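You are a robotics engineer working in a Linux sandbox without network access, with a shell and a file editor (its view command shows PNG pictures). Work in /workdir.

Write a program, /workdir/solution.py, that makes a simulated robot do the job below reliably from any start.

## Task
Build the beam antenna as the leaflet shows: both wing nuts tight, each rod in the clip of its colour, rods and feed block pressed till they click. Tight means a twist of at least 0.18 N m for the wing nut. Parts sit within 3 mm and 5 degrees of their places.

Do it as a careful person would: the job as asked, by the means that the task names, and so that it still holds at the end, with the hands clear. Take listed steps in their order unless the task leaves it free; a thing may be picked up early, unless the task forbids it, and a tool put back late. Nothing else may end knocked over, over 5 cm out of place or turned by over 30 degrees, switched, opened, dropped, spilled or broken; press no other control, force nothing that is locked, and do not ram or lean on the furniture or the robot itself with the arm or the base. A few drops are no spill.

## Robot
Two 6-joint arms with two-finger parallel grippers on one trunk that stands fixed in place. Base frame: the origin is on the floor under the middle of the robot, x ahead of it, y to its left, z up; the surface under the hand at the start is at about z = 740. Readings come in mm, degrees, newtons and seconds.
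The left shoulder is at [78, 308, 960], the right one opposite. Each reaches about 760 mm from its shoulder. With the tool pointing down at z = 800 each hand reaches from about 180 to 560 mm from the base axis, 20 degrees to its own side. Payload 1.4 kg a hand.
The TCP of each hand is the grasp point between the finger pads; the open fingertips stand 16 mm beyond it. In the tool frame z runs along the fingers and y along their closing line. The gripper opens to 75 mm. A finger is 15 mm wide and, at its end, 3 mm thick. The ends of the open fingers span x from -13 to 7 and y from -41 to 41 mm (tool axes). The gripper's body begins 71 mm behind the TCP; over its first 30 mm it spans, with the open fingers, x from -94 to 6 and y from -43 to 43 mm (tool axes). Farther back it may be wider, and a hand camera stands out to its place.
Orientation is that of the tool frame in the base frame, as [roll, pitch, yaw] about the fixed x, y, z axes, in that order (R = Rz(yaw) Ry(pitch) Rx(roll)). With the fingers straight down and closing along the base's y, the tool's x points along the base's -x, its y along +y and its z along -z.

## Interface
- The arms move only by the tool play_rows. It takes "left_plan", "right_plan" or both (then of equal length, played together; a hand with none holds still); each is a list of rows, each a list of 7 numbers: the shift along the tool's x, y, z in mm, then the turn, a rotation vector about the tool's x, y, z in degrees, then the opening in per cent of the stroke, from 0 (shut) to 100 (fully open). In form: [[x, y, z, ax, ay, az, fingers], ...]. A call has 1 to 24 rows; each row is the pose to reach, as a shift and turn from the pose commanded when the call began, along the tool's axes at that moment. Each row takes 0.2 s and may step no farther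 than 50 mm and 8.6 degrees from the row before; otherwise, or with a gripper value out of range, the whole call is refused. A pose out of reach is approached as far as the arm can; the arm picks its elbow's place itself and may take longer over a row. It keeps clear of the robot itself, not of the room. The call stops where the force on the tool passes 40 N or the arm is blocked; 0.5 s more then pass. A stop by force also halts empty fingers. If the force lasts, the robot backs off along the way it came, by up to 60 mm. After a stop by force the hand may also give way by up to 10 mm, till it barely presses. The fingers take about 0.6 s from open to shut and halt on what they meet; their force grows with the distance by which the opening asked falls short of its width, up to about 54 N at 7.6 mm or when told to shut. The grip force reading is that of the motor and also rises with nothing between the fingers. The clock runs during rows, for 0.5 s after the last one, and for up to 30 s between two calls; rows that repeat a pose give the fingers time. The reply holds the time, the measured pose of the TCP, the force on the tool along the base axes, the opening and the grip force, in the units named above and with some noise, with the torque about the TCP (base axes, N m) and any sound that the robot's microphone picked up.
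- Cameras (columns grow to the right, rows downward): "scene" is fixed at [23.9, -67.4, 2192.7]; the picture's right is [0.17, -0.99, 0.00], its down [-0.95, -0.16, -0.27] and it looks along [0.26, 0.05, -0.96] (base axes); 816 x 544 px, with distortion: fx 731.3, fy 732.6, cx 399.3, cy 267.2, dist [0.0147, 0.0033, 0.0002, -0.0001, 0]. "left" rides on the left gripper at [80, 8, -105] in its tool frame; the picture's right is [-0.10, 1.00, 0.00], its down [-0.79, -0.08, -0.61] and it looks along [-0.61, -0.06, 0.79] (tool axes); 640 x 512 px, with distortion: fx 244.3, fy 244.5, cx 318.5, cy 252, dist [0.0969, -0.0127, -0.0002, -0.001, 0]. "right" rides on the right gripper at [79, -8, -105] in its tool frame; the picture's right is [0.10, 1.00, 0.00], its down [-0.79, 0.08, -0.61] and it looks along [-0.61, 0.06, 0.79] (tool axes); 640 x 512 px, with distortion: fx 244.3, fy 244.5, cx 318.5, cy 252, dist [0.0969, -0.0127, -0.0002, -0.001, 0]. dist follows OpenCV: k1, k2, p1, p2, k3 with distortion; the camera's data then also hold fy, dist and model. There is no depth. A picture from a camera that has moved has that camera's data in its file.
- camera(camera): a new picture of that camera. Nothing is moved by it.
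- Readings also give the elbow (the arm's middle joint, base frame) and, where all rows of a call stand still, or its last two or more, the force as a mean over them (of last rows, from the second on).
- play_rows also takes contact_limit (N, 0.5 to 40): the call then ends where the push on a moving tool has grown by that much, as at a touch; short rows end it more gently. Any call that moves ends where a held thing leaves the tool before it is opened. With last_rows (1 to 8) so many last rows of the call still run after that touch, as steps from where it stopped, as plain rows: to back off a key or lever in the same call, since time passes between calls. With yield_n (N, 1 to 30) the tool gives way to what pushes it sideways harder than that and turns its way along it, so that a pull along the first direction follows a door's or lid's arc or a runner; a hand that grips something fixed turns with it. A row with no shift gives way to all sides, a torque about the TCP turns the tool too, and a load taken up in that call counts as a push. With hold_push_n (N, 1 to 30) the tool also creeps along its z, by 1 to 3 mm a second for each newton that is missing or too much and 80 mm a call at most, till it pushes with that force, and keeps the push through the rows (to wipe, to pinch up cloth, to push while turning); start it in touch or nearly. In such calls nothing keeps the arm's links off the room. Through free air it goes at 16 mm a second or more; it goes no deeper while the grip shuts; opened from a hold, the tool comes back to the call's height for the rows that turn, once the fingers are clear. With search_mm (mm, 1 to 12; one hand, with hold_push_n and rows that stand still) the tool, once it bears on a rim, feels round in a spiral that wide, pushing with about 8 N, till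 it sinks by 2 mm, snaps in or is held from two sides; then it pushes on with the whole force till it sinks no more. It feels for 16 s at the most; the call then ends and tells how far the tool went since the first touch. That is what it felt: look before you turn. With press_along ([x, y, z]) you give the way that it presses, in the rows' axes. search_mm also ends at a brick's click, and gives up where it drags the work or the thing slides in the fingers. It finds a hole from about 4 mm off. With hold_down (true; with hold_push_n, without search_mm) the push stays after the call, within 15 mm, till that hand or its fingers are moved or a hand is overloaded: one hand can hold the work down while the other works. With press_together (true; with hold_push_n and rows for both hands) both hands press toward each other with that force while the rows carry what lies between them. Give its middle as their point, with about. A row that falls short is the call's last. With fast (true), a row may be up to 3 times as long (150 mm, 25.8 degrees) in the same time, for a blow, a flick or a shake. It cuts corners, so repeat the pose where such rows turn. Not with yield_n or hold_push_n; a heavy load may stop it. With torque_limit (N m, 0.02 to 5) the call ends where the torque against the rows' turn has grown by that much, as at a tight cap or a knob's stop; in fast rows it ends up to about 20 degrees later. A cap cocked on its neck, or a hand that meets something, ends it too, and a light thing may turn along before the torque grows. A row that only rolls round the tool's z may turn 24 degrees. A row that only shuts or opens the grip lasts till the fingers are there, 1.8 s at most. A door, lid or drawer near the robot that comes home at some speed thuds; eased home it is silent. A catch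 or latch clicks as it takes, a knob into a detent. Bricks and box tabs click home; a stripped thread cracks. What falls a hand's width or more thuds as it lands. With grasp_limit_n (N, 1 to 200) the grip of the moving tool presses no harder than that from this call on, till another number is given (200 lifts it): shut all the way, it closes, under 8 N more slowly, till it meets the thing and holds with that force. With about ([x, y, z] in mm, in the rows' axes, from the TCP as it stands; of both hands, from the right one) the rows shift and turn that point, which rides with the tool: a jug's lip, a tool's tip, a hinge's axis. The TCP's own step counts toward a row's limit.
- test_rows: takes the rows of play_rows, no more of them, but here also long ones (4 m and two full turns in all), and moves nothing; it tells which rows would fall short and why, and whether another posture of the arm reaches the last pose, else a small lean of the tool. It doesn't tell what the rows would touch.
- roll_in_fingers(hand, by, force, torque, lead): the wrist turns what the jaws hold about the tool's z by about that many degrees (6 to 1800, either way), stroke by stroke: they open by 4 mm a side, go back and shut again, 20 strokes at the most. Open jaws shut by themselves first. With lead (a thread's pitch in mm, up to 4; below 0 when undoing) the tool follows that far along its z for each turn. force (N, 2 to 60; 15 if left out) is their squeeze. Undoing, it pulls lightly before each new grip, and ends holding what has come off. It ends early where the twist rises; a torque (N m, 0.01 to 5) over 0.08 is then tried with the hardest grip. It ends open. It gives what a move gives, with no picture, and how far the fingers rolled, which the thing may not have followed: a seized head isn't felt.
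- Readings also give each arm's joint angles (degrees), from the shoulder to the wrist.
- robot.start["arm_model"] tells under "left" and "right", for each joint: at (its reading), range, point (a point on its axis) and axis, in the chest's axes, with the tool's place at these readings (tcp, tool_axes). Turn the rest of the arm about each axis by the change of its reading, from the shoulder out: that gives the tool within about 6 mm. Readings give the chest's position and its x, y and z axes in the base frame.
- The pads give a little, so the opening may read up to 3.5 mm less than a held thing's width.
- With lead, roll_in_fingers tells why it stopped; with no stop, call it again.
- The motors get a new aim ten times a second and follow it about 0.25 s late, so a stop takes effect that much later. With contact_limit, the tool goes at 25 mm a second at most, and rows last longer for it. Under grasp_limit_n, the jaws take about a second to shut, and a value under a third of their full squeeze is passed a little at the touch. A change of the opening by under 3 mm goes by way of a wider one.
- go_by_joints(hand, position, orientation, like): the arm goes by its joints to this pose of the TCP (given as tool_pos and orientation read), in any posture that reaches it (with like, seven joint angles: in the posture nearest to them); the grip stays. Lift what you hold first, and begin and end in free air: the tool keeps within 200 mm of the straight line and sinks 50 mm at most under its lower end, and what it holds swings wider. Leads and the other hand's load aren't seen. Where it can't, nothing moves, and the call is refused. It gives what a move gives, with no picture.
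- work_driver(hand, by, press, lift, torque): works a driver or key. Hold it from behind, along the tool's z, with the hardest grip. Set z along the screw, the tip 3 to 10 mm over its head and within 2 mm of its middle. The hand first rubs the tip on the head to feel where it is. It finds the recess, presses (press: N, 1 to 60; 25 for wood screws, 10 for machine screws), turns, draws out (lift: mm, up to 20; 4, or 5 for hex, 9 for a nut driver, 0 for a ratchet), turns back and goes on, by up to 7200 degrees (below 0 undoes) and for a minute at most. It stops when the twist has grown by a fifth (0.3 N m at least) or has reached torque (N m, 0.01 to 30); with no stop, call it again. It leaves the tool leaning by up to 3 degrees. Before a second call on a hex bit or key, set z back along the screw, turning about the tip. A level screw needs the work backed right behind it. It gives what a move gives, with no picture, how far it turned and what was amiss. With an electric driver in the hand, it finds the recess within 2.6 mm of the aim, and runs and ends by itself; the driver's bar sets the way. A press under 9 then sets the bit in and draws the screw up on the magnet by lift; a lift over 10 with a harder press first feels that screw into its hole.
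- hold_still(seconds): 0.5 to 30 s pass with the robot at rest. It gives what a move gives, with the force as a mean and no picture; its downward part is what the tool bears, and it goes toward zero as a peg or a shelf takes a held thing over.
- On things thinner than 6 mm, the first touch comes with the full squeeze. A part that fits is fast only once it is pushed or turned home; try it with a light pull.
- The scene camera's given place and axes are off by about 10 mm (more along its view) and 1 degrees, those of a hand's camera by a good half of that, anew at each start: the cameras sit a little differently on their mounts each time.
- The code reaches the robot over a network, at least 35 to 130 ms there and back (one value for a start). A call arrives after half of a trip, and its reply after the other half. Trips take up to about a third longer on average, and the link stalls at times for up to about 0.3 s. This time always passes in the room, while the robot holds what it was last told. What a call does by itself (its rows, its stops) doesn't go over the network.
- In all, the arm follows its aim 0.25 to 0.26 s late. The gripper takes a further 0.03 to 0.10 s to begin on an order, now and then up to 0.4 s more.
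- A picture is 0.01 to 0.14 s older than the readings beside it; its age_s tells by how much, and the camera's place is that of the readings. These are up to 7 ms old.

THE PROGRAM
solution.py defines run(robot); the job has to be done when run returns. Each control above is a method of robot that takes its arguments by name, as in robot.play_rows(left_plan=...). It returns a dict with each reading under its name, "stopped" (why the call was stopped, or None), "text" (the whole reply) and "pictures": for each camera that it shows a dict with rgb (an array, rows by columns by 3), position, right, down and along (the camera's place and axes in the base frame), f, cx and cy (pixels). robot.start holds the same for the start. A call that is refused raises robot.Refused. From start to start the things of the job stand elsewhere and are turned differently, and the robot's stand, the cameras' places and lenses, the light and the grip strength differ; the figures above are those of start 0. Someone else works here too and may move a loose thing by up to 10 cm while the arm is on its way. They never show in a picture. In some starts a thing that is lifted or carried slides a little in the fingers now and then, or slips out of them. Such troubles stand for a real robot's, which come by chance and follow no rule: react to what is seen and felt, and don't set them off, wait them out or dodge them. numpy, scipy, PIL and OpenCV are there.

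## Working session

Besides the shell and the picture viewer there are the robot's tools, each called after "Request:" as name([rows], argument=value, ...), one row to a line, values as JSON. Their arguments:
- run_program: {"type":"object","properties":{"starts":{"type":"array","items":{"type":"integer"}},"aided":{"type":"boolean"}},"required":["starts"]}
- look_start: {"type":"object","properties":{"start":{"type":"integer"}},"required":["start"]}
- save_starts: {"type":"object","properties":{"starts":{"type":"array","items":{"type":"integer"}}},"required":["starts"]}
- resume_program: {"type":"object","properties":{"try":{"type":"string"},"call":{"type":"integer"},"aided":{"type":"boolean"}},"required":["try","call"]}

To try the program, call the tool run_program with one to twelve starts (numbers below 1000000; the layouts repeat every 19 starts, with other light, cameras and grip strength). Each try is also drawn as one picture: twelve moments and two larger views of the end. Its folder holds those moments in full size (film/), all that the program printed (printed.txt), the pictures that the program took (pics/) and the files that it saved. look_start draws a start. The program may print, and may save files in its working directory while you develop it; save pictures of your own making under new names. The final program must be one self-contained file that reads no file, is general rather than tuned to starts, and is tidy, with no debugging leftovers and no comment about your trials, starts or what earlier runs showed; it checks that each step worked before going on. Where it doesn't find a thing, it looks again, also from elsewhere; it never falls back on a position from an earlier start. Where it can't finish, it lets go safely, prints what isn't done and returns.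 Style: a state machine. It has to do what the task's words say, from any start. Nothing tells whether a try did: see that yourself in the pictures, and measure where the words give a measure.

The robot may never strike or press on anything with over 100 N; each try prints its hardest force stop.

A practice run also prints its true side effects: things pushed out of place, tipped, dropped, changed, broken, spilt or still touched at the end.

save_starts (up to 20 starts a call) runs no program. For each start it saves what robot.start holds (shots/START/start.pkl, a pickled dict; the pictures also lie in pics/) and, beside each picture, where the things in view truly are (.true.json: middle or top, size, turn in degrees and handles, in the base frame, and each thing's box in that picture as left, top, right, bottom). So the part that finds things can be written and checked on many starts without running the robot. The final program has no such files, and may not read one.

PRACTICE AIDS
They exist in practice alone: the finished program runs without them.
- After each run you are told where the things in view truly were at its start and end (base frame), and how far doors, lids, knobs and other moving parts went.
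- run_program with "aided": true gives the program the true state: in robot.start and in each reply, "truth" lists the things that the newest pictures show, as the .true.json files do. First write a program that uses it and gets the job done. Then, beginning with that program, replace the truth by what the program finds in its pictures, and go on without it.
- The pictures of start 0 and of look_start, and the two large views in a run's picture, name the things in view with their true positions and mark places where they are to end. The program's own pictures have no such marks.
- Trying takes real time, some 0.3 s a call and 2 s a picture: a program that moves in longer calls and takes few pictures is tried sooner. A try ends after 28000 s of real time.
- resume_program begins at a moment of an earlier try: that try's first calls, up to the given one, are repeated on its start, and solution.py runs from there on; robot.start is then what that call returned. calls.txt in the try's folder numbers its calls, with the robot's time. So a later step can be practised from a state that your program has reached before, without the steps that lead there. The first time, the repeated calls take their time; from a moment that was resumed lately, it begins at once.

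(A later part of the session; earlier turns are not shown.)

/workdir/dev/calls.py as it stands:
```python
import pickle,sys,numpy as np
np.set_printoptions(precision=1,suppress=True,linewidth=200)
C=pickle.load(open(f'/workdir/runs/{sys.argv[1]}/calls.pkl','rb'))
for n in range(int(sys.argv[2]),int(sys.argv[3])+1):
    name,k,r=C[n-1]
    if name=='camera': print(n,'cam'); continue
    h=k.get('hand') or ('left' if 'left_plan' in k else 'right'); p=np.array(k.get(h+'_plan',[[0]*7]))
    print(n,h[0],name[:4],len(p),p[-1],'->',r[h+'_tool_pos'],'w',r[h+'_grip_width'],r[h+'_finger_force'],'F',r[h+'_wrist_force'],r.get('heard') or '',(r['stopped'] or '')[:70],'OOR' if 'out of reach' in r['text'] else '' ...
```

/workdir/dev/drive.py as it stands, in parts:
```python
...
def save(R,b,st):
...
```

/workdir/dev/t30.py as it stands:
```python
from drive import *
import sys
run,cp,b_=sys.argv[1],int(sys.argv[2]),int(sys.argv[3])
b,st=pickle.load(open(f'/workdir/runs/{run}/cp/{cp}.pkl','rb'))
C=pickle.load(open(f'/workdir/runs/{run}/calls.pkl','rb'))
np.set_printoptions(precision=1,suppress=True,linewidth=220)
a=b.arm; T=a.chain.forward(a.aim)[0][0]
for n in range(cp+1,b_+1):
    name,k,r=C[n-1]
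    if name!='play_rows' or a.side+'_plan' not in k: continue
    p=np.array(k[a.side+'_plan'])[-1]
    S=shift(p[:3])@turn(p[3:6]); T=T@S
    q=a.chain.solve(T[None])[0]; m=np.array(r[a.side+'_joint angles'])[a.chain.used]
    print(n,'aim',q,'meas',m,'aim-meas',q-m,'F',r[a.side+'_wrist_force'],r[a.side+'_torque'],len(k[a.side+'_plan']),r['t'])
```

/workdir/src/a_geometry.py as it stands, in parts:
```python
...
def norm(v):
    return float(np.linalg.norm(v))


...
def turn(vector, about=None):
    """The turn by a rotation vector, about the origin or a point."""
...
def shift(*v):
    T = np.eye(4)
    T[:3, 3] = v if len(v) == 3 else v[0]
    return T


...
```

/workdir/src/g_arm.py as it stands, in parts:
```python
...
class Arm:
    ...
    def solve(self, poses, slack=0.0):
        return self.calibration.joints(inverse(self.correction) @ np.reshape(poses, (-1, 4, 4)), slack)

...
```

```bash
cd /workdir/dev; echo == 56; ./lg 029_start56 190 222 | cut -c1-200; python calls.py 029_start56 205 218 | cut -c1-200; echo == 55; ./lg 029_start55 615 633 | cut -c1-200;  python calls.py 029_start55 622 632 | cut -c1-200
```

```text
== 56
192 turned 178.97 False None [-0.9 0.2 0.7] [-0.0 -0.0 0.1]
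193 == TIGHTEN nut 1
197 nut 0.71 790.5 [0.3 -0.3 0. 0.0 -0.0 1.3]
200 stroke left 185 -10 [0.38 -1.4 0.9 -0.1 -0.3 -0.2]
203 wring 0.27 [0.6 0.3 0.3 -0.1 -0.0 2.7] [-0.6 -0.4 -1.9]
204 wring 0.33 [1.6 0.0 0.0 -0.3 -0.2 3.2] [0.2 -0.2 -1.2]
205 wring 0.22 [2.3 0.7 0.4 -0.3 -0.6 2.3] [2.5 -0.6 1.6]
206 wring 0.37 [2.1 0.5 0.3 -0.4 -0.3 3.2] [0.8 -0.6 1. ]
207 wring 0.39 [2.3 0.5 0.1 -0.6 -0.2 3.7] [-1. 0. 2.]
208 wring 0.11 [2.3 0.5 0.0 -0.6 -0.4 2.1] [0.7 -0.1 -0.7]
209 wring 0.14 [2.4 0.4 0.2 -0.7 -0.2 1.9] [-3.3 0.8 -0.1]
210 wring 0.15 [2.1 0.4 0.2 -0.7 -0.4 1.9] [3.4 -1.3 -0.8]
211 wring 0.18 [2.3 0.4 0.4 -0.7 -0.3 2.3 ] [-0.4 0.5 0.5]
211 turned 55.71 False None [-0.4 0.5 0.5] [-0.0 0.0 0.1]
212 == TIGHTEN nut 1
216 nut 0.65 790.2 [0.6 -0.1 -0.0 -0.0 -0.0 20.0]
216 TROUBLE the left arm cannot reach there
216 == RECOVER nut 1
217 TROUBLE the left arm cannot reach there
217 == RECOVER nut 1
218 TROUBLE the left arm cannot reach there
218 == RECOVER nut 1
219 TROUBLE the left arm cannot reach there
219 == RECOVER nut 1
220 TROUBLE the left arm cannot reach there
220 == RECOVER nut 1
221 TROUBLE the left arm cannot reach there
221 == RECOVER nut 1
222 TROUBLE the left arm cannot reach there
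222 == RECOVER nut 1
205 l play 3 [-0.3  0.  -0.3  1.1 -0.1  5.9  0. ] -> [559.7, 188.4, 808.6] w 11.8 50.8 F [2.5, -0.6, 1.6]   
206 l play 3 [-0.8 -1.3  3.9  1.1 -0.1  5.9  0. ] -> [559.7, 188.3, 808.4] w 11.8 51.0 F [0.8, -0.6, 1.0]   
207 l play 3 [-0.2  0.1  0.1  1.1 -0.   5.9  0. ] -> [559.9, 188.6, 808.2] w 11.9 50.9 F [-1.0, 0.0, 2.0]   
208 l play 3 [ -2.   -0.1 -10.2   1.5  -0.6   5.8   0. ] -> [560.1, 188.8, 808.8] w 11.9 51.0 F [0.7, -0.1, -0.7]   
209 l play 3 [ 1.8  0.4 10.3  0.7  0.6  6.   0. ] -> [560.2, 189.0, 808.2] w 11.9 50.7 F [-3.3, 0.8, -0.1]   
210 l play 3 [ -2.1  -0.1 -10.2   1.3  -0.7   5.9   0. ] -> [560.2, 189.1, 809.0] w 11.9 50.8 F [3.4, -1.3, -0.8]   
211 l play 3 [4.7 1.3 9.7 0.7 1.4 6.  0. ] -> [560.3, 189.2, 808.4] w 11.9 51.4 F [-0.4, 0.5, 0.5]   
212 l play 3 [ 0.  0.  0.  0.  0.  0. 32.] -> [560.0, 188.8, 808.4] w 23.9 0.1 F [-1.0, -0.1, 0.4]   
213 l play 6 [-13.5   5.  -35.8   0.3  -2.1  -2.5  32. ] -> [560.7, 191.2, 830.5] w 23.9 0.0 F [-0.5, 0.1, -0.8]   
214 l go_b 1 [0 0 0 0 0 0 0] -> [560.8, 190.8, 830.0] w 23.9 0.0 F [-1.5, 0.5, -0.5]   
215 l play 19 [  2.4  -0.8  -4.4 -17.5   0.3 -88.8  58.1] -> [559.4, 187.0, 843.7] w 43.9 0.1 F [0.1, -0.1, 0.3]   
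216 cam
217 l play 3 [ 0.   0.   0.   0.   0.   0.  58.5] -> [559.4, 187.1, 843.5] w 43.9 0.0 F [-0.2, 0.1, 0.3]   
218 l play 3 [ 0.   0.   0.   0.   0.   0.  58.5] -> [559.3, 187.2, 843.4] w 43.9 0.1 F [0.3, 0.6, 0.8]   
== 55
617 follow red 0.58 0.6 [0.1 0.3 -0.2 -0.4 1.3 2.1] [-0.3 1.1 -1.1 3.4 3.8 2.7]
623 at grasp [-2.25 1.3 -3.8 -0.2 0.5 0.3] [-1.5 0.3 -0.8]
626 follow red 0.66 0.6 [0. 0.3 -0.3 0.2 1.5 -0.0] [-0.3 1.3 -0.9 4.1 3.1 0.4]
626 == CHOOSE
626 plan red 0.87 right 20 32.0 False 6.64
626 == PICK red
630 follow red 0.6 0.64 [-0.4 -0.0 -0.0 -0.4 1.0 -0.2] [-1.2 0.6 -0.6 0.9 3.7 -0.2]
630 TROUBLE the right arm cannot reach there
630 == RECOVER red
631 TROUBLE the right arm cannot reach there
631 == RECOVER red
632 TROUBLE the right arm cannot reach there
632 == RECOVER red
633 TROUBLE the right arm cannot reach there
633 == RECOVER red
622 r play 3 [ 0.1  3.9 -4.2 -0.8  0.1  0.  42.7] -> [614.2, -257.7, 782.3] w 32.0 0.1 F [-0.9, 0.0, -0.3]   
623 r play 3 [-0.  -1.3 -0.7  0.3  0.  -0.  42.7] -> [615.7, -258.2, 787.6] w 32.0 0.1 F [-1.5, 0.3, -0.8]   
624 r play 3 [ 0.   0.   0.   0.   0.   0.  42.7] -> [615.8, -258.2, 787.8] w 32.0 0.0 F [-2.3, -0.3, -0.8]   
625 r play 7 [  4.7   3.7 -35.1  -0.3  -0.6  -0.5  42.7] -> [612.6, -255.0, 817.0] w 32.0 0.1 F [-1.4, -0.2, 0.0]   
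626 cam
627 r play 24 [  -8.7  -24.7   18.2  -13.3    8.  -161.1   42.7] -> [593.2, -267.4, 805.4] w 32.0 0.0 F [2.1, 0.0, 0.6]   
628 r play 7 [-10.1 -10.4   1.4  -0.5  -1.  -18.7  42.7] -> [605.3, -260.7, 803.8] w 32.0 0.0 F [1.8, 0.2, -0.8]   
629 r play 6 [ -3.8  -3.  -10.8   1.5  -0.3   0.3  42.7] -> [605.2, -259.0, 809.5] w 32.0 0.0 F [1.9, 0.3, -0.7]   
630 cam
631 r play 3 [ 0.   0.   0.   0.   0.   0.  42.7] -> [605.2, -258.9, 809.5] w 32.0 0.0 F [3.9, 0.4, 0.5]   
632 r play 3 [ 0.   0.   0.   0.   0.   0.  42.7] -> [605.2, -258.9, 809.6] w 32.0 0.0 F [4.0, 0.0, 0.1]   
```

```bash
cd /workdir && cat src/h_route.py
```

```text
# ---------------------------------------------------------------------------- grips and routes

ORDER = ["bracket", "nut 1", "nut 2", "black", "white", "feed", "brown", "red", "orange", "yellow", "green", "blue"]
NUT_SEAT, SOCKET_FLOOR = 791.0, 24.6
GRIP_ANGLES = wrap(np.arange(0, 360, 10))
SPARE_OPENING, LEAN_COST = 12.0, 0.35


def seats(name):
    """The poses in the boom's frame in which a part is in its place; for a nut, set on its stud."""
    if kind_of(name) == "nut":
        return np.array([shift(0, STUDS[int(name[-1]) - 1], STUD_TOP) @ turn(yaw * Z) for yaw in range(0, 360, 15)])
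    y, z = {"bracket": (np.mean(STUDS), 0), "feed": (CLIPS["white"], SOCKET_FLOOR)}.get(name) or (CLIPS[name], 0)
    return np.array([shift(0, y, BOOM_TOP + z) @ turn(yaw * Z) for yaw in (90, -90)])


@dataclasses.dataclass
class Grip:
    """A way to hold a part, which may be turned about the closing line."""
    closing: np.ndarray
    point: tuple
    in_tool: tuple
    width: float
    floor: float
    angles: list
    risk: float = 0.0
    mounting_risk: float = 0.0
    lean: int = 0

    def pose(self, degrees, side=1):
        """The tool's pose in the part's frame, with the fingertips kept above the floor height."""
        along = turn(degrees * self.closing)[:3, :3] @ -Z
        T = frame(cross(side * self.closing, along), along, self.point) @ shift(-np.array(self.in_tool, float))
        lowest = carry(T, np.vstack(finger_rings(self.width, 1)[:2]))[:, 2].min()
        return T @ shift(0, 0, -max(0, self.floor - lowest) / -along[2]) if abs(degrees) <= 55 else T


ANY, UPRIGHT, UP_OR_DOWN = [(0, 180)], [(0, 50)], [(0, 50), (130, 180)]
GRIPS = {
    "rod": [Grip(X, (0, 0, 15.8), (0, 0, 10), 20, 9.5, UP_OR_DOWN),
            Grip(Y, (0, 0, 15.8), (11, 0, 11), 28, 4, ANY, 0.3, 0.9, 1),
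            Grip(Y, (0, 0, 15.8), (1, 0, 20.3), 28, 0, ANY, 0.6, 0.9, 1),
            Grip(Y, (0, 0, 15.8), (-10, 0, 16), 28, 0, ANY, 0.6, 0.9, 1)],
    "feed": [Grip(X, (0, 0, 15), (0, 0, 11), 20, 8.5, ANY, 0, 0, 1),
             Grip(Y, (0, 0, 15), (0, 0, 12), 30, 8.5, ANY, 0.05, 0.05, 1)],
    "nut": [Grip(X, (0, 0, 15), (0, 0, 12), 31.6, 9, ANY, 0, 0, 2),
            Grip(Y, (0, 0, 6), (0.5, 0, 13), 12, 2.2, UP_OR_DOWN, 0.3, 0.3)],
    "bracket": [Grip(X, (0, 0, 9), (0, 0, 12), 18.5, 5.2, UPRIGHT),
                Grip(Y, (0, 0, 6), (0, 0, 11), 35.8, 1.7, ANY, 0.2, 0.2, 2)]}

# Holds that only serve to fetch a part: the axes that the closing line may have, the point held, the width there,
# the range of that point's z in the tool frame, how far askew the fingers may close, and the risk.
FETCHES = {
    "rod": [(X, (0, 0, 15.8), 20, (9, 16), 18, 0), (Y, (0, 0, 15.8), 28, (12, 20), 12, 0.5),
            *((X + Z, (0, y, 15.8), 6, (9, 13), 18, abs(y) / 120) for y in (-52, -30, 30, 52))],
    "feed": [(X, (0, 0, 15), 20, (8, 16), 25, 0), (Y, (0, 0, 15), 30, (8, 16), 22, 0)],
    "nut": [(X, (0, 0, 15), 31.6, (10, 15), 22, 0), (Y, (0, 0, 6), 12, (11, 15), 42, 0),
            *((Y, (x, 0, 15), 2.6, (9, 14), 42, 0.4) for x in (-13, 13)),
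            *((Z, (0, y, 4.55), 9.1, (12, 14.5), 28, 0.4) for y in (-4, 4))],
    "bracket": [(X, (0, 0, 9), 18.5, (11, 14), 18, 0), (Y, (0, 0, 6), 35.8, (9, 14), 20, 0.1)]}


@dataclasses.dataclass
class Pick:
    """How to pick a part up: the tool's pose in the part's frame before the fingers close, and after."""
    cost: float
    arm: Arm = None
    before: np.ndarray = None
    after: np.ndarray = None
    width: float = 0.0
    opening: float = 0.0


def tilts(tools):
    return np.degrees(np.arccos(np.clip(-tools[..., 2, 2], -1, 1)))


def posture_costs(arm, tools):
    """A cost for rows of tool poses that grows as they lean over and as the joints near their limits."""
    body = hand_balls(40)[hand_balls(40)[:, 3] > 10]
    usable = tilts(tools) < 58
    usable[usable] = (tools[usable][:, 2, :3] @ body[:, :3].T + tools[usable][:, 2, 3:] - body[:, 3]).min(1) > TABLE
    costs = np.full(len(tools), np.inf, np.float32)
    costs[usable] = arm.strain(tools[usable]) + (tilts(tools[usable]) / 70) ** 2
    return costs


def tightness(tools, opening, obstacles, rises):
    """A cost for tool poses, and the ways to and from them, that grows as the hand comes near other things."""
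    balls = hand_balls(round(opening))
    tips, rest = balls[balls[:, 2] > 0], balls[balls[:, 2] <= 0]
    gaps = np.minimum(obstacles.clearance(tools, tips) + 2, obstacles.clearance(tools, rest))
    for moved in (tools @ shift(0, 0, -14), tools @ shift(0, 0, -BACK_OFF), *(shift(0, 0, z) @ tools for z in rises)):
        if (free := gaps > 0).any():
            gaps[free] = np.minimum(gaps[free], obstacles.clearance(moved[free], balls))
    return np.where(gaps > 0, 0.15 * np.maximum(0, 6 - gaps) + 1.2 * np.maximum(0, 2 - gaps), np.inf)


def span(shape, grasps):
    """For rows of tool poses in a part's frame: the opening at which the fingers just pass the part."""
    points = (thinned(shape.cloud, 2.5) - grasps[:, None, :3, 3]) @ grasps[:, :3, :3]
    back = np.interp(points[..., 2], *np.array(FINGER)[::-1, [0, 2]].T)
    between = (points[..., 2] < 17.5) & (points[..., 0] < 7.5) & (points[..., 0] > back - 1.5)
    return 2 * (abs(points[..., 1]) * between).max(1)


class Grasps:
    """All grasps of one kind of part, and what each costs at each place where the part may be put down."""

    def __init__(self, kind, arms):
        self.kind, self.arms = kind, arms
        rows = list(itertools.product(GRIPS[kind], (1, -1), GRIP_ANGLES))
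        self.grips, self.angles = [grip for grip, _, _ in rows], np.array([a for _, _, a in rows])
        self.poses = np.array([grip.pose(a, side) for grip, side, a in rows])
        self.widths = np.array([grip.width for grip in self.grips])
        self.mounting_risks = np.array([grip.mounting_risk for grip in self.grips])
        longest = Obstacles([SHAPES["black" if kind == "rod" else kind].cloud])
        self.risks = np.array([
            grip.risk if any(low <= abs(a) <= high for low, high in grip.angles)
            and longest.clearance(T, hand_balls(round(grip.width + 6)), False)[0] > -0.5 else np.inf
            for (grip, _, a), T in zip(rows, self.poses)], np.float32)
        self.places = self.table = None

    def reach(self, poses):
        """For each arm, pose of the part and grasp: the cost of the posture and of the grip."""
        usable = np.isfinite(self.risks)
        costs = np.full((len(self.arms), len(poses), len(self.poses)), np.inf, np.float32)
        tools = (poses[:, None] @ self.poses[usable]).reshape(-1, 4, 4)
        for cost, arm in zip(costs, self.arms):
            cost[:, usable] = posture_costs(arm, tools).reshape(len(poses), -1)
        return costs + self.risks

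    def staging(self):
        """Places on the bare mat where the part may be put down, and the costs of all grasps there."""
        if self.table is None:
            rests = [laid(self.kind, rest @ shift(-CORES[self.kind])) for rest in RESTS[self.kind][:2]]
            draws = np.random.default_rng(0).uniform((-178, -310, 0), (125, 310, 360), (7000, 3))
            places = np.array([shift(x, y, 0) @ turn(yaw * Z) @ rests[k % 3 == 0 and self.kind != "bracket"]
                               for k, (x, y, yaw) in enumerate(draws)])
            fixture = Obstacles([FIXTURE.cloud])
            self.places = places[fixture.clearance(places, coarse_balls(model(self.kind)), False) > 4][:2200]
            self.table = np.concatenate([self.reach(some) for some in np.array_split(self.places, 22)], axis=1)
        return self.places, self.table

    def crowding(self, pose, wanted, obstacles, rises):
        """A cost for each wanted grasp of the part at this pose that grows as the hand comes near other things."""
        costs = np.full(len(self.poses), np.inf, np.float32)
        for width in np.unique(self.widths[wanted]):
            some = wanted & (self.widths == width)
            costs[some] = tightness(pose @ self.poses[some], width + SPARE_OPENING, obstacles, rises)
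        return costs

    def gripping(self, pose, obstacles):
        """For each arm and grasp, the cost of picking the part up where it lies."""
        costs = self.reach(pose[None])[:, 0]
        return costs + self.crowding(pose, np.isfinite(costs).any(0), obstacles, (RISE,))

    def leaned(self, costs):
        """The costs of putting the part down, given that it may be let go leaning a little."""
        families = costs.reshape(*costs.shape[:-1], -1, len(GRIP_ANGLES))
        limits = np.array([grip.lean for grip in self.grips[::len(GRIP_ANGLES)]])[:, None]
        least = families
        for step in (-2, -1, 1, 2):
            extra = np.where(abs(step) <= limits, LEAN_COST * abs(step), np.inf).astype(np.float32)
            least = np.minimum(least, np.roll(families, step, -1) + extra)
        return least.reshape(costs.shape)

    def like(self, grasp):
        """Which of the grasps hold the part nearly as this one does."""
        point = shift(carry(grasp, (0, 0, 12)))
        off = differences(np.linalg.inv(self.poses) @ point, (inverse(grasp) @ point)[None])
        return (np.linalg.norm(off[:, :3], axis=1) < 7) & (np.linalg.norm(off[:, 3:], axis=1) < 11)

    def fetch(self, pose, obstacles, seed=0):
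        """The best of many holds that may be askew, for a part that no proper grasp can get at."""
        random, best, count = np.random.default_rng(seed), Pick(np.inf), 2500
        for arm, (axes, point, width, depths, limit, risk) in itertools.product(self.arms, FETCHES[self.kind]):
            angles = np.c_[random.normal(heading(pose[:3, 3] - arm.base), 35, count), random.uniform(-57, 10, count),
                           random.uniform(-160, 160, count)]
            before = np.tile(np.eye(4), (count, 1, 1))
            before[:, :3, :3] = pose[:3, :3].T @ Rotation.from_euler("ZYZ", angles, True).as_matrix() @ DOWN[:3, :3]
            depth = random.uniform(*depths, count)
            before[:, :3, 3] = point - before[:, :3, 2] * depth[:, None]
            line = before[:, :3, 1]
            skew = np.degrees(np.arccos((line * unit(line * axes)).sum(1).clip(-1, 1)))
            costs = np.where(skew < limit, risk + (skew / limit) ** 2 + 0.6 * (depth - depths[0]) / np.ptp(depths), np.inf)
            costs[skew < limit] += posture_costs(arm, pose @ before[skew < limit])
            some = [k for k in np.argsort(costs)[:220] if costs[k] < best.cost]
            if not some:
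                continue
            before, line, costs, skew = before[some], line[some], costs[some], skew[some]
            after = np.array([turn(a * unit(cross(y, unit(y * axes))), np.array(point)) @ T
                              for a, y, T in zip(skew, line, before)])
            costs[span(model(self.kind), after) > width + 1.5] = np.inf
            openings = 4 * np.ceil((np.maximum(span(model(self.kind), before), width) + 7) / 4)
            for opening in np.unique(openings[np.isfinite(costs)]):
                alike = (openings == opening) & np.isfinite(costs)
                costs[alike] += tightness(pose @ before[alike], opening, obstacles, (RISE,))
            if costs[k := costs.argmin()] < best.cost:
                best = Pick(costs[k], arm, before[k], after[k], width, openings[k])
        return best


def coarse_balls(shape):
    points = thinned(shape.cloud, 14)
    return np.c_[points, np.full(len(points), 5.0)]


def covered(name, pose, obstacles, height):
    """Whether something is in the way of lifting this part straight up by this much."""
    return obstacles.shortfall(pose, part_balls(name, np.eye(4)), [height * Z]) > 0.5


def upcoming(bench, names):
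    """The shapes and poses that these parts will have on the boom."""
    return [(shape_of(name), bench.boom @ seats(name)[0]) for name in names]


class Route:
    """The cheapest way to get one part to its place, if need be by putting it down and gripping it anew.

    If other parts are to be mounted before it, the route begins by putting it down where it stays within reach.
    """

    HOP = 1.0

    def __init__(self, grasps, bench, name, coming=(), away_from=None):
        self.grasps, self.bench, self.name, self.early, self.away_from = grasps, bench, name, bool(coming), away_from
        self.now = bench.obstacles(name)
        self.later = bench.obstacles(name, upcoming(bench, coming)) if coming else self.now
        self.seats = bench.boom @ seats(name)
        costs = self.turnable(grasps.reach(self.seats))
        for k, seat in enumerate(self.seats):
            wanted = np.isfinite(costs[:, k]).any(0) & (abs(grasps.angles) <= 50)
            costs[:, k] += grasps.crowding(seat, wanted, self.later, (14, RISE))
        self.finish = (costs.min(1) + grasps.mounting_risks).astype(np.float32)
        self.places = None

    def turnable(self, costs):
        """The costs at each seat, along the second axis, allowing for the first turn that a nut is given."""
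        return np.maximum.reduce([np.roll(costs, k, 1) for k in range(5 if kind_of(self.name) == "nut" else 1)])

    def stage(self):
        """Finds the free places for putting the part down."""
        if self.places is None:
            places, table = self.grasps.staging()
            balls = coarse_balls(shape_of(self.name))
            gaps = np.min([self.later.clearance(shift(0, 0, z) @ places, balls, False) for z in (0, 16, 32)], axis=0)
            costs = 0.015 * (Obstacles.FAR - gaps)
            neighbours = [(pose, 90, 0.5) for name, pose in self.bench.loose.items() if name != self.name]
            for pose, radius, cost in neighbours + [(self.away_from, 220, 3)] * (self.away_from is not None):
                costs += cost * np.maximum(0, 1 - np.linalg.norm(places[:, :2, 3] - pose[:2, 3], axis=1) / radius)
            free = (gaps > 4) & np.isfinite(table).any((0, 2))
            self.places, self.checked = places[free], np.zeros(free.sum(), bool)
            self.table, self.rents = table[:, free], costs[free].astype(np.float32)
            self.putting = self.grasps.leaned(self.table)
            self.appraise()

    def appraise(self):
        """Works out what remains to be done from each place, and from each arm and grasp by way of a put-down."""
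        holding = self.finish
        for _ in range(3):
            self.lying = (self.table + holding[:, None]).min((0, 2), initial=np.inf) + self.rents + self.HOP
            self.onward = (self.putting + self.lying[:, None]).min(1, initial=np.inf)
            holding = np.minimum(self.finish, self.onward)

    def holds_good(self, place):
        """Whether the crowding at all places on the way on from this one was known; if not, it now is at one more."""
        for _ in range(3):
            if not self.checked[place]:
                wanted = np.isfinite(self.table[:, place]).any(0)
                self.table[:, place] += self.grasps.crowding(self.places[place], wanted, self.later, (RISE,))
                self.putting[:, place], self.checked[place] = self.grasps.leaned(self.table[:, place]), True
                self.appraise()
                return False
            costs = self.table[:, place] + np.minimum(self.finish, self.onward)
            arm, grasp = np.unravel_index(costs.argmin(), costs.shape)
            if self.finish[arm, grasp] <= self.onward[arm, grasp]:
                break
            place = (self.putting[arm, :, grasp] + self.lying).argmin()
        return True

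    def pick(self, shunned=()):
        """The start of the best route from where the part lies. Shunned picks have failed before."""
        pose, grasps = self.bench.loose[self.name], self.grasps
        if covered(self.name, pose, self.now, 9):
            return Pick(np.inf)
        start = grasps.gripping(pose, self.now)
        for failed in shunned:
            start[grasps.arms.index(failed.arm)] += 0.7 * grasps.like(failed.before)
        costs = start + (np.inf if self.early or self.away_from is not None else self.finish)
        if np.isfinite(start).any() and costs.min() > start.min() + self.HOP + 0.3:
            self.stage()
            for _ in range(150 if len(self.places) else 0):
                round_about = start + self.onward
                arm, grasp = np.unravel_index(round_about.argmin(), start.shape)
                if round_about.min() >= costs.min():
                    break
                if self.holds_good((self.putting[arm, :, grasp] + self.lying).argmin()):
                    costs = np.minimum(costs, round_about)
                    break
        arm, k = np.unravel_index(costs.argmin(), costs.shape)
        best = Pick(float(costs.min()), grasps.arms[arm], grasps.poses[k], grasps.poses[k], grasps.widths[k],
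                    grasps.widths[k] + SPARE_OPENING)
        for seed in range(4 * (start[arm, k] > 1.6 or best.cost > 6)):
            fetch = grasps.fetch(pose, self.now, 4 * len(shunned) + seed)
            fetch.cost += self.HOP + 1.2
            if (best := min(best, fetch, key=lambda pick: pick.cost)).cost < 5:
                break
        return best

    def destination(self, arm, held, impatience, avoided=()):
        """Where to take the part that this arm holds, and whether that is its seat. None if there is nowhere."""
        def dislike(poses):
            return sum(np.linalg.norm(poses[:, :3, 3] - pose[:3, 3], axis=1) < 40 for pose in avoided)

        grasp, opening = inverse(held), max(arm.opening + 1, 4) + SPARE_OPENING - 2
        like, best = self.grasps.like(grasp), (np.inf, None, False)
        if like.any() and not self.early and self.away_from is None:
            costs = self.turnable(posture_costs(arm, self.seats @ grasp)[None])[0] + dislike(self.seats)
            costs[costs < 9] += tightness(self.seats[costs < 9] @ grasp, opening, self.now, (14, RISE))
            risk = (self.grasps.risks + self.grasps.mounting_risks)[like].min()
            best = costs.min() + risk - impatience, self.seats[costs.argmin()], True
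        if best[0] > self.HOP + 0.3:
            self.stage()
            limit = max([0, *(grip.lean for grip in itertools.compress(self.grasps.grips, like))])
            ways = [(step, turn(half * Z) @ turn(10 * step * grasp[:3, 1], CORES[self.grasps.kind]))
                    for step in range(-limit, limit + 1) for half in (0, 180)]
            costs = np.array([posture_costs(arm, self.places @ way @ grasp) + LEAN_COST * abs(step) for step, way in ways])
            costs += dislike(self.places)
            for _ in range(300 if len(self.places) else 0):
                way, place = np.unravel_index((costs + self.lying).argmin(), costs.shape)
                if (cost := costs[way, place] + self.lying[place]) >= best[0]:
                    break
                pose = laid(self.grasps.kind, self.places[place] @ ways[way][1])
                cost += tightness((pose @ grasp)[None], opening, self.now, (RISE,))[0]
                if cost >= best[0] or self.holds_good(place):
                    costs[way, place], best = np.inf, min(best, (cost, pose, False), key=lambda option: option[0])
        note("destination", best[0], best[2], None if best[1] is None else best[1][:3, 3])
        return best[1:] if np.isfinite(best[0]) else None
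```

```bash
cd /workdir/dev && cat > jn.py <<'E'
import pickle,sys,numpy as np
np.set_printoptions(precision=1,suppress=True,linewidth=200)
C=pickle.load(open(f'/workdir/runs/{sys.argv[1]}/calls.pkl','rb'))
for n in range(int(sys.argv[2]),int(sys.argv[3])+1):
    name,k,r=C[n-1]
    if name=='camera': continue
    h=k.get('hand') or ('left' if 'left_plan' in k else 'right'); p=np.array(k.get(h+'_plan',[[0]*7]))
    print(n,h[0],name[:4],len(p),np.array(r[h+'_joint angles'])[[0,1,3,4,5,6]],r[h+'_tool_pos'],r[h+'_orientation'],'w',r[h+'_grip_width'],'F',r[h+'_wrist_force'],r.get('heard') or '',(r['stopped'] or '')[:70],'OOR' if 'out of reach' in r['text'] else '')
E
./lg 029_start55 600 618 | cut -c1-160; python jn.py 029_start55 613 631; echo; python jn.py 029_start56 212 217; echo == 53; ./lg 029_start53 618 645 | cut -c1-160; python jn.py 029_start53 636 646; python - <<'E'
import pickle
C=pickle.load(open('/workdir/runs/029_start55/calls.pkl','rb'))
b=pickle.load(open('/workdir/shots/0/start.pkl','rb')); print(b['arm_model']['left']['range'])
E
```

```text
601 grip 19.0 0.68 0.6 [0.4 1.1 -0.0 0.2 0.1 0.4] [0.6 -0.2 -0.7 -0.7 -0.5 -0.0]
601 lift out 1 [0. 0. 26.]
602 == CARRY brown
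603 load 0.7 0.69 19.0 [-0.0 0.0 0.0 0.0 -0.0 -0.0] [-0.6 0.0 1.0 0.0 -0.8 0.0]
603 destination -0.31 True [0.1 23.6 785.7]
604 == INSERT brown
605 load 0.54 0.6 19.0 [-0.0 -0.0 0.0 -0.0 -0.0 0.0] [-6.8 0. 5.0 -0.0 -16.4 0.5]
607 load 0.59 0.6 19.0 [-0. 0. 0.0 -0.0 -0. 0.0] [-6.8 0.0 4.7 -0.1 -16.9 0.7]
609 tap 1 [0.73 0.3 0. ] [-0. 0.] [0.1 -0.0 0.9 0.3 0.1 -0.2 ] [-3.7 -0.6 0.9] True
609 == PRESS brown
610 press 5 [0.48 -0.4 0.2 0.3 0.2 -0.0] [1.1 -0.1 8.4] True
614 offset brown 0.6 [0.74 -0.8 0.0 -1.8 0.1 0.7]
614 == CHOOSE
614 plan red 0.01 right 20 32.0 False 7.07
614 == PICK red
617 follow red 0.58 0.6 [0.1 0.3 -0.2 -0.4 1.3 2.1] [-0.3 1.1 -1.1 3.4 3.8 2.7]
613 r play 7 [22.7 48.8 65.  52.4 91.6 26.4] [503.1, -99.0, 847.0] [175.2, 13.1, 175.6] w 30.9 F [0.5, -0.3, -0.6]   
615 r play 18 [ 1.  62.  42.7 65.1 92.8 91.5] [608.5, -254.4, 841.7] [169.7, 2.5, 89.0] w 32.0 F [-1.2, 0.2, 0.2]   
616 r play 6 [ 0.7 63.1 46.5 60.3 92.6 91.2] [608.9, -256.9, 815.3] [169.9, 2.3, 89.1] w 32.0 F [1.7, -0.1, 0.2]   
618 r play 4 [ 0.6 68.7 40.6 62.1 93.  89.1] [612.1, -258.4, 792.1] [171.4, 3.1, 91.1] w 32.0 F [-3.3, -0.6, 0.0]   
619 r play 3 [ 1.  69.  39.5 62.7 92.9 89. ] [613.5, -254.8, 794.4] [171.3, 3.0, 91.6] w 32.0 F [-2.1, 0.3, 0.3]   
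620 r play 4 [ 0.6 69.8 41.7 60.2 92.8 89.1] [611.8, -258.3, 777.9] [171.7, 2.9, 91.1] w 32.0 F [3.5, 0.2, 0.4]   
621 r play 3 [ 0.6 69.5 42.  60.1 92.6 89.1] [611.5, -257.9, 779.2] [171.6, 2.7, 91.1] w 32.0 F [0.2, 0.9, -0.9]   
622 r play 3 [ 0.6 69.1 42.2 59.6 92.6 89.2] [614.2, -257.7, 782.3] [170.9, 2.7, 91.0] w 32.0 F [-0.9, 0.0, -0.3]   
623 r play 3 [ 0.5 68.8 41.5 60.1 92.5 89.1] [615.7, -258.2, 787.6] [170.5, 2.6, 91.0] w 32.0 F [-1.5, 0.3, -0.8]   
624 r play 3 [ 0.5 68.8 41.5 60.1 92.5 89.1] [615.8, -258.2, 787.8] [170.5, 2.6, 91.0] w 32.0 F [-2.3, -0.3, -0.8]   
625 r play 7 [ 0.9 67.  38.4 65.4 92.6 89.2] [612.6, -255.0, 817.0] [170.8, 2.7, 91.3] w 32.0 F [-1.4, -0.2, 0.0]   
627 r play 24 [  5.9  72.1  29.8  71.6  83.9 -66.8] [593.2, -267.4, 805.4] [-176.4, 8.2, -106.6] w 32.0 F [2.1, 0.0, 0.6]   
628 r play 7 [  6.5  72.4  29.7  71.8  82.9 -85.1] [605.3, -260.7, 803.8] [-174.5, 7.6, -87.6] w 32.0 F [1.8, 0.2, -0.8]   
629 r play 6 [  6.6  71.3  30.7  71.4  82.5 -85. ] [605.2, -259.0, 809.5] [-174.0, 8.0, -87.6] w 32.0 F [1.9, 0.3, -0.7]   
631 r play 3 [  6.6  71.2  30.7  71.4  82.5 -85. ] [605.2, -258.9, 809.5] [-174.0, 8.0, -87.6] w 32.0 F [3.9, 0.4, 0.5]   

212 l play 3 [11.9 65.2 42.7 61.8 91.6 14. ] [560.0, 188.8, 808.4] [-179.0, 10.4, -177.6] w 23.9 F [-1.0, -0.1, 0.4]   
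213 l play 6 [11.5 64.8 38.4 66.5 91.6 14.7] [560.7, 191.2, 830.5] [-178.9, 10.4, -176.6] w 23.9 F [-0.5, 0.1, -0.8]   
214 l go_b 1 [11.6 64.8 38.5 66.4 91.6 14.7] [560.8, 190.8, 830.0] [-178.9, 10.4, -176.7] w 23.9 F [-1.5, 0.5, -0.5]   
215 l play 19 [ 11.   64.4  36.   81.7  99.  104.3] [559.4, 187.0, 843.7] [-179.8, 9.2, -86.8] w 43.9 F [0.1, -0.1, 0.3]   
217 l play 3 [ 10.9  64.4  36.   81.7  99.  104.3] [559.4, 187.1, 843.5] [-179.8, 9.2, -86.8] w 43.9 F [-0.2, 0.1, 0.3]   
== 53
618 == INSERT orange
619 load 0.66 0.7 18.9 [0.0 -0.0 0.1 0.0 -0. -0.0] [-0.7 -0.1 1.6 -0.0 -0.3 -0.0]
621 load 0.69 0.6 18.9 [-0.0 -0.0 0.0 0.1 -0.0 -0.1] [-0.8 -0.1 1.2 0.1 -0.4 -0.2]
623 tap 1 [0.59 -0.5 0. ] [-0. 0.] [5.7 -1.7 8.4 -0.2 -1.5 0.6] [0.1 -0.6 4.5] False
623 == INSERT orange
625 load 0.68 0.6 18.9 [0.0 -0.0 0.0 0.0 0.0 -0.0] [0.1 -0.1 0.2 0.1 0.1 -0.0]
627 tap 2 [-2.56 0.4 -0.3] [0. -0.] [-0.5 -1.2 3.9 -0.6 -0.7 -0.2] [1.1 -0.7 -0.1] False
627 == PRESS orange
628 press 5 [-0.99 0.0 -0.3 -0.5 0.3 -0.1] [-1.6 4.3 4.1] True
629 press 9 [-1.19 0.0 -1.9 -0.4 0.9 -0.0] [-0.2 1.1 8.8] True
633 offset orange 0.74 [0.2 -0.9 0.3 -1.5 0.2 -0.2 ]
633 == CHOOSE
633 plan yellow 4.54 right 28 40.0 False 0.0
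633 == PICK yellow
637 follow yellow 0.75 0.8 [-0.2 -0.5 0. -0.0 0.2 1.8] [-0.1 -0.4 -0.1 -0.7 3.3 0.7]
643 at grasp [-11.6 4.37 -14.8 0.0 2.0 0.1] [-1.4 0.2 9.4]
644 TROUBLE the right arm cannot reach there
644 == RECOVER yellow
645 TROUBLE the right arm cannot reach there
645 == RECOVER yellow
636 r play 6 [-18.2  73.2  29.   78.9  89.5  99.2] [575.0, -422.1, 803.1] [-178.9, -0.3, 62.6] w 40.0 F [-0.7, -0.1, -0.7]   
638 r play 4 [-18.1  75.7  28.6  76.9  89.2  97.5] [576.8, -420.3, 783.0] [-178.7, -0.6, 64.4] w 40.0 F [0.5, -0.4, 0.2]   
639 r play 3 [-18.1  76.7  26.4  78.2  89.6  97.3] [577.3, -422.1, 783.7] [-178.7, -0.2, 64.6] w 40.0 F [-0.3, 0.6, -0.3]   
640 r play 6 [-18.7  74.2  30.3  74.4  88.7  97.4] [583.3, -427.2, 789.2] [179.1, -1.5, 63.9] w 40.0 F [2.3, -0.7, 3.5]   
641 r play 3 [-18.4  75.6  27.8  75.7  88.7  97.4] [584.4, -425.1, 787.7] [179.3, -1.4, 64.2] w 40.0 F [0.6, -0.5, 7.4]   
642 r play 3 [-18.4  76.1  26.8  76.3  88.7  97.5] [584.6, -424.7, 787.5] [179.4, -1.4, 64.1] w 40.0 F [-0.4, -0.8, 9.0]   
643 r play 3 [-18.4  76.2  26.8  76.3  88.8  97.4] [584.6, -424.7, 787.3] [179.4, -1.3, 64.2] w 40.0 F [-1.4, 0.2, 9.4]   
644 r play 3 [-18.4  76.2  26.8  76.3  88.8  97.4] [584.6, -424.6, 787.4] [179.4, -1.3, 64.2] w 40.0 F [-1.1, 0.0, 9.6]   
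645 r play 3 [-18.4  76.2  26.7  76.3  88.8  97.4] [585.0, -424.5, 787.5] [179.4, -1.3, 64.2] w 40.0 F [0.4, -0.5, 9.2]   
646 r play 3 [-18.4  76.2  26.7  76.3  88.8  97.4] [585.0, -424.5, 787.5] [179.4, -1.3, 64.2] w 40.0 F [-0.7, -0.1, 8.8]   
[[-148.0, 173.0], [-88.0, 118.0], [0.0, 0.0], [2.0, 175.0], [-88.0, 88.0], [2.0, 178.0], [-118.0, 118.0]]
```

```bash
cd /workdir/dev && cat > t31.py <<'E'
from drive import *
import glob
rows=[]
for run in sorted(glob.glob('/workdir/runs/029_start*')+glob.glob('/workdir/runs/026_start*')):
    if not os.path.exists(run+'/calls.pkl'): continue
    C=pickle.load(open(run+'/calls.pkl','rb'))
    cp=sorted(int(f[:-4]) for f in os.listdir(run+'/cp'))[0]
    b,st=pickle.load(open(f'{run}/cp/{cp}.pkl','rb')); ch={a.side:a.chain for a in b.arms}; T={}; prev={}
    for n,(name,k,r) in enumerate(C,1):
        if name=='go_by_joints':
            h=k['hand']; T[h]=shift(k['position']); T[h][:3,:3]=Rotation.from_euler('xyz',k['orientation'],degrees=True).as_matrix(); prev[h]=ch[h].solve(T[h][None])[0]
        elif name=='play_rows':
            h='left' if 'left_plan' in k else 'right'
            if r['stopped'] or 'out of reach' in r['text']: T.pop(h,None); continue
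            if h not in T: continue
            P=np.array(k[h+'_plan']); Ts=np.array([T[h]@shift(p[:3])@turn(p[3:6]) for p in P[-4:]]); T[h]=Ts[-1]
            Q=ch[h].solve(Ts); q=Q[-1]; m=np.array(r[h+'_joint angles'])[ch[h].used]
            rest=int((abs(Q-q).max(1)<1e-3).sum())
            rows.append(np.r_[int(run[-2:]),n,rest,len(P),q,q-m,q-prev[h],r[h+'_wrist_force'],r[h+'_tool_pos'][2],r[h+'_torque']]); prev[h]=q
np.save('ik.npy',np.array(rows)); print(len(rows))
E
python t31.py && python - <<'E'
import numpy as np
np.set_printoptions(precision=2,suppress=True,linewidth=200)
D=np.load('/workdir/dev/ik.npy'); rest=D[:,2]; q=D[:,4:10]; e=D[:,10:16]; d=D[:,16:22]; F=D[:,22:25]; z=D[:,25]
free=(z>822)&(np.linalg.norm(F,axis=1)<5)
for lo,hi in((20,32),(32,38),(38,44),(44,50),(50,60),(60,75),(75,95),(95,150)):
  for r in (3,):
    s=free&(q[:,2]>lo)&(q[:,2]<=hi)&(rest>=r)
    if s.sum(): print(lo,hi,r,s.sum(),'mean',e[s,1:4].mean(0),'std',e[s,1:4].std(0),'pitch',e[s,1:4].sum(1).mean().round(2),e[s,1:4].sum(1).std().round(2),'max',abs(e[s,1:4]).max(0))
E
```

```text
9226
20 32 3 29 mean [-0.07 -0.35  0.28] std [0.75 1.56 0.81] pitch -0.14 0.69 max [1.38 4.09 2.02]
32 38 3 236 mean [ 0.15 -0.55  0.37] std [0.91 0.87 0.55] pitch -0.03 0.86 max [1.97 2.65 1.9 ]
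38 44 3 212 mean [-0.08 -0.27  0.11] std [0.98 0.91 0.61] pitch -0.24 0.86 max [2.16 3.35 2.05]
44 50 3 251 mean [ 0.27 -0.18 -0.  ] std [0.81 0.79 0.59] pitch 0.09 0.66 max [2.3  3.21 2.1 ]
50 60 3 533 mean [ 0.15 -0.21  0.07] std [0.86 0.66 0.5 ] pitch 0.02 0.73 max [1.73 2.77 2.12]
60 75 3 680 mean [ 0.12 -0.22  0.04] std [0.89 0.71 0.51] pitch -0.06 0.93 max [2.   2.51 2.06]
75 95 3 637 mean [-0.12 -0.25  0.1 ] std [0.82 0.53 0.41] pitch -0.27 0.8 max [1.95 2.11 1.82]
95 150 3 717 mean [-0.31  0.2   0.05] std [0.65 0.48 0.44] pitch -0.06 0.59 max [1.56 1.59 1.35]
```

```bash
cd /workdir/dev && python t30.py 029_start55 614 630 | cut -c1-200; python t30.py 029_start53 633 645 | cut -c1-200; python show.py 029_start53 637 -f 2>&1 | tail -1; cat show.py
```

```text
615 aim [ 0.7 62.6 42.6 65.3 92.8 91.6] meas [ 1.  62.  42.7 65.1 92.8 91.5] aim-meas [-0.3  0.6 -0.1  0.2 -0.   0.1] F [-1.2, 0.2, 0.2] [0.02, 0.01, 0.02] 18 1151.9
616 aim [ 0.5 63.7 47.6 59.5 92.1 91. ] meas [ 0.7 63.1 46.5 60.3 92.6 91.2] aim-meas [-0.2  0.6  1.1 -0.8 -0.5 -0.2] F [1.7, -0.1, 0.2] [0.02, 0.01, -0.03] 6 1153.7
618 aim [ 0.5 69.  40.7 62.2 93.2 88.8] meas [ 0.6 68.7 40.6 62.1 93.  89.1] aim-meas [-0.1  0.3  0.1  0.1  0.2 -0.3] F [-3.3, -0.6, 0.0] [0.04, -0.01, -0.01] 4 1155.4
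619 aim [ 1.4 69.  40.  62.7 93.2 88.8] meas [ 1.  69.  39.5 62.7 92.9 89. ] aim-meas [ 0.4 -0.   0.5  0.   0.3 -0.2] F [-2.1, 0.3, 0.3] [0.02, 0.01, 0.01] 3 1156.6
620 aim [ 0.4 70.1 42.2 59.8 92.5 89.3] meas [ 0.6 69.8 41.7 60.2 92.8 89.1] aim-meas [-0.2  0.3  0.5 -0.4 -0.3  0.2] F [3.5, 0.2, 0.4] [0.02, 0.02, 0.0] 4 1158.0
621 aim [ 0.4 68.3 42.2 59.8 92.2 89.3] meas [ 0.6 69.5 42.  60.1 92.6 89.1] aim-meas [-0.2 -1.2  0.2 -0.3 -0.4  0.2] F [0.2, 0.9, -0.9] [-0.05, -0.04, -0.01] 3 1159.2
622 aim [ 0.4 68.1 41.6 59.8 92.1 89.3] meas [ 0.6 69.1 42.2 59.6 92.6 89.2] aim-meas [-0.2 -1.  -0.6  0.2 -0.5  0.1] F [-0.9, 0.0, -0.3] [-0.02, -0.01, 0.03] 3 1160.5
623 aim [ 0.4 68.  41.6 60.1 92.1 89.3] meas [ 0.5 68.8 41.5 60.1 92.5 89.1] aim-meas [-0.1 -0.8  0.1  0.  -0.4  0.2] F [-1.5, 0.3, -0.8] [-0.04, -0.04, -0.01] 3 1161.6
624 aim [ 0.4 68.  41.6 60.1 92.1 89.3] meas [ 0.5 68.8 41.5 60.1 92.5 89.1] aim-meas [-0.1 -0.8  0.1  0.  -0.4  0.2] F [-2.3, -0.3, -0.8] [-0.03, -0.03, -0.03] 3 1162.8
625 aim [ 1.3 65.3 39.  65.2 92.9 89.7] meas [ 0.9 67.  38.4 65.4 92.6 89.2] aim-meas [ 0.4 -1.7  0.6 -0.2  0.3  0.5] F [-1.4, -0.2, 0.0] [0.02, 0.0, 0.0] 7 1164.8
627 aim [  6.3  71.3  30.7  70.9  83.4 -67.2] meas [  5.9  72.1  29.8  71.6  83.9 -66.8] aim-meas [ 0.4 -0.8  0.9 -0.7 -0.5 -0.4] F [2.1, 0.0, 0.6] [-0.01, 0.01, -0.03] 24 1170.8
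628 aim [  6.9  71.7  29.9  71.5  82.4 -85.4] meas [  6.5  72.4  29.7  71.8  82.9 -85.1] aim-meas [ 0.4 -0.7  0.2 -0.3 -0.5 -0.3] F [1.8, 0.2, -0.8] [-0.01, 0.03, 0.0] 7 1172.7
629 aim [  7.1  69.1  32.7  69.8  82.2 -84.7] meas [  6.6  71.3  30.7  71.4  82.5 -85. ] aim-meas [ 0.5 -2.2  2.  -1.6 -0.3  0.3] F [1.9, 0.3, -0.7] [-0.01, 0.02, 0.0] 6 1174.5
634 aim [-40.2   5.8  95.4  76.4  89.7  -0.3] meas [-39.8   5.2  94.8  76.3  90.    0. ] aim-meas [-0.4  0.6  0.6  0.1 -0.3 -0.3] F [-0.6, -0.1, 0.8] [0.01, 0.0, 0.04] 24 1135.9
"""show.py RUN n1 n2 ..: crops round the hand of the views at these calls"""
from exp import *
run=sys.argv[1]; a=[x for x in sys.argv[2:] if not x.startswith('-')]; full='-f' in sys.argv; bare='-b' in sys.argv; want=list(map(int,a)); ims=[]
R=[int(x[2:]) for x in sys.argv if x.startswith('-r')]; R=R[0] if R else 60
with open(f'/workdir/runs/{run}/views.pkl','rb') as f:
    while True:
        try: d=pickle.load(f)
        except EOFError: break
        N=d['note']
        if N['n'] in want:
            v=unpack(d); items=[(shape_of(N['load'][0]),v.tool@N['load'][1])] if N['load'] else [(shape_of(N['name']),N['loose'][N['name']])] if N['name'] in N['loose'] else []
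            im=draw(v,[] if bare else items,1 if full else 200/R,None if full else around(v,carry(v.tool,(0,0,25)),R),gain=1.3)
            cv2.putText(im,str(N['n']),(4,16),0,.6,(0,0,255),2); ims.append(im)
        if N['n']>max(want): break
c=min(len(ims),2 if full else 4); ims+=[ims[0]*0]*(-len(ims)%c)
cv2.imwrite('/workdir/v/s.png',np.vstack([np.hstack(ims[i:i+c]) for i in range(0,len(ims),c)]))
```

```bash
cd /workdir/dev && grep -E "plan red" ../runs/029_start55/log.txt; grep -E "yellow" ../runs/029_start53/log.txt | cut -c1-200; cat lg; python show.py 029_start53 637 -f
```

```text
[614 1147.2]    plan red 0.01 right 20 32.0 False 7.07
[626 1164.8]    plan red 0.87 right 20 32.0 False 6.64
[27 48.5]    seen yellow 0.68 0.15 [  68.44 -376.77  762.21] 90.6
[633 1129.6]    plan yellow 4.54 right 28 40.0 False 0.0
[633 1129.6] == PICK yellow cpu 145
[637 1141.6]    follow yellow 0.75 0.81 [-0.22 -0.56  0.   -0.04  0.23  1.85] [-0.19 -0.43 -0.12 -0.78  3.39  0.77]
[644 1150.7] == RECOVER yellow cpu 145
[645 1151.8] == RECOVER yellow cpu 145
[646 1153.0] == RECOVER yellow cpu 145
[647 1154.2] == RECOVER yellow cpu 145
[648 1155.3] == RECOVER yellow cpu 145
[649 1156.5] == RECOVER yellow cpu 145
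[650 1157.6] == RECOVER yellow cpu 145
[651 1158.8] == RECOVER yellow cpu 145
[652 1159.9] == RECOVER yellow cpu 145
[653 1161.1] == RECOVER yellow cpu 145
[654 1162.2] == RECOVER yellow cpu 145
[655 1163.4] == RECOVER yellow cpu 145
[656 1164.6] == RECOVER yellow cpu 145
[657 1165.7] == RECOVER yellow cpu 145
[658 1166.9] == RECOVER yellow cpu 145
[659 1168.0] == RECOVER yellow cpu 145
[660 1169.2] == RECOVER yellow cpu 145
[661 1170.3] == RECOVER yellow cpu 145
[662 1171.5] == RECOVER yellow cpu 145
[663 1172.6] == RECOVER yellow cpu 145
[664 1173.8] == RECOVER yellow cpu 145
[665 1174.9] == RECOVER yellow cpu 145
[666 1176.1] == RECOVER yellow cpu 145
[667 1177.2] == RECOVER yellow cpu 145
[668 1178.4] == RECOVER yellow cpu 145
[669 1179.6] == RECOVER yellow cpu 145
[670 1180.7] == RECOVER yellow cpu 145
[671 1181.9] == RECOVER yellow cpu 145
[672 1183.0] == RECOVER yellow cpu 145
[673 1184.2] == FINISH yellow cpu 145
#!/bin/bash
# lg RUN from to [keep looks]
awk -v a=$2 -v b=$3 '{n=substr($1,2)+0} n>=a&&n<=b' /workdir/runs/$1/log.txt | grep -v "${4:- look }" | sed -e 's/^\[\([0-9]*\) [0-9.]*\] */\1 /' -e 's/  */ /g' -e 's/\[ /[/g' -e 's/ cpu.*//' -e 's/\([0-9]\.[0-9]\)[0-9]\([] ]\)/\1\2/2g' | cut -c1-${W:-150}
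```

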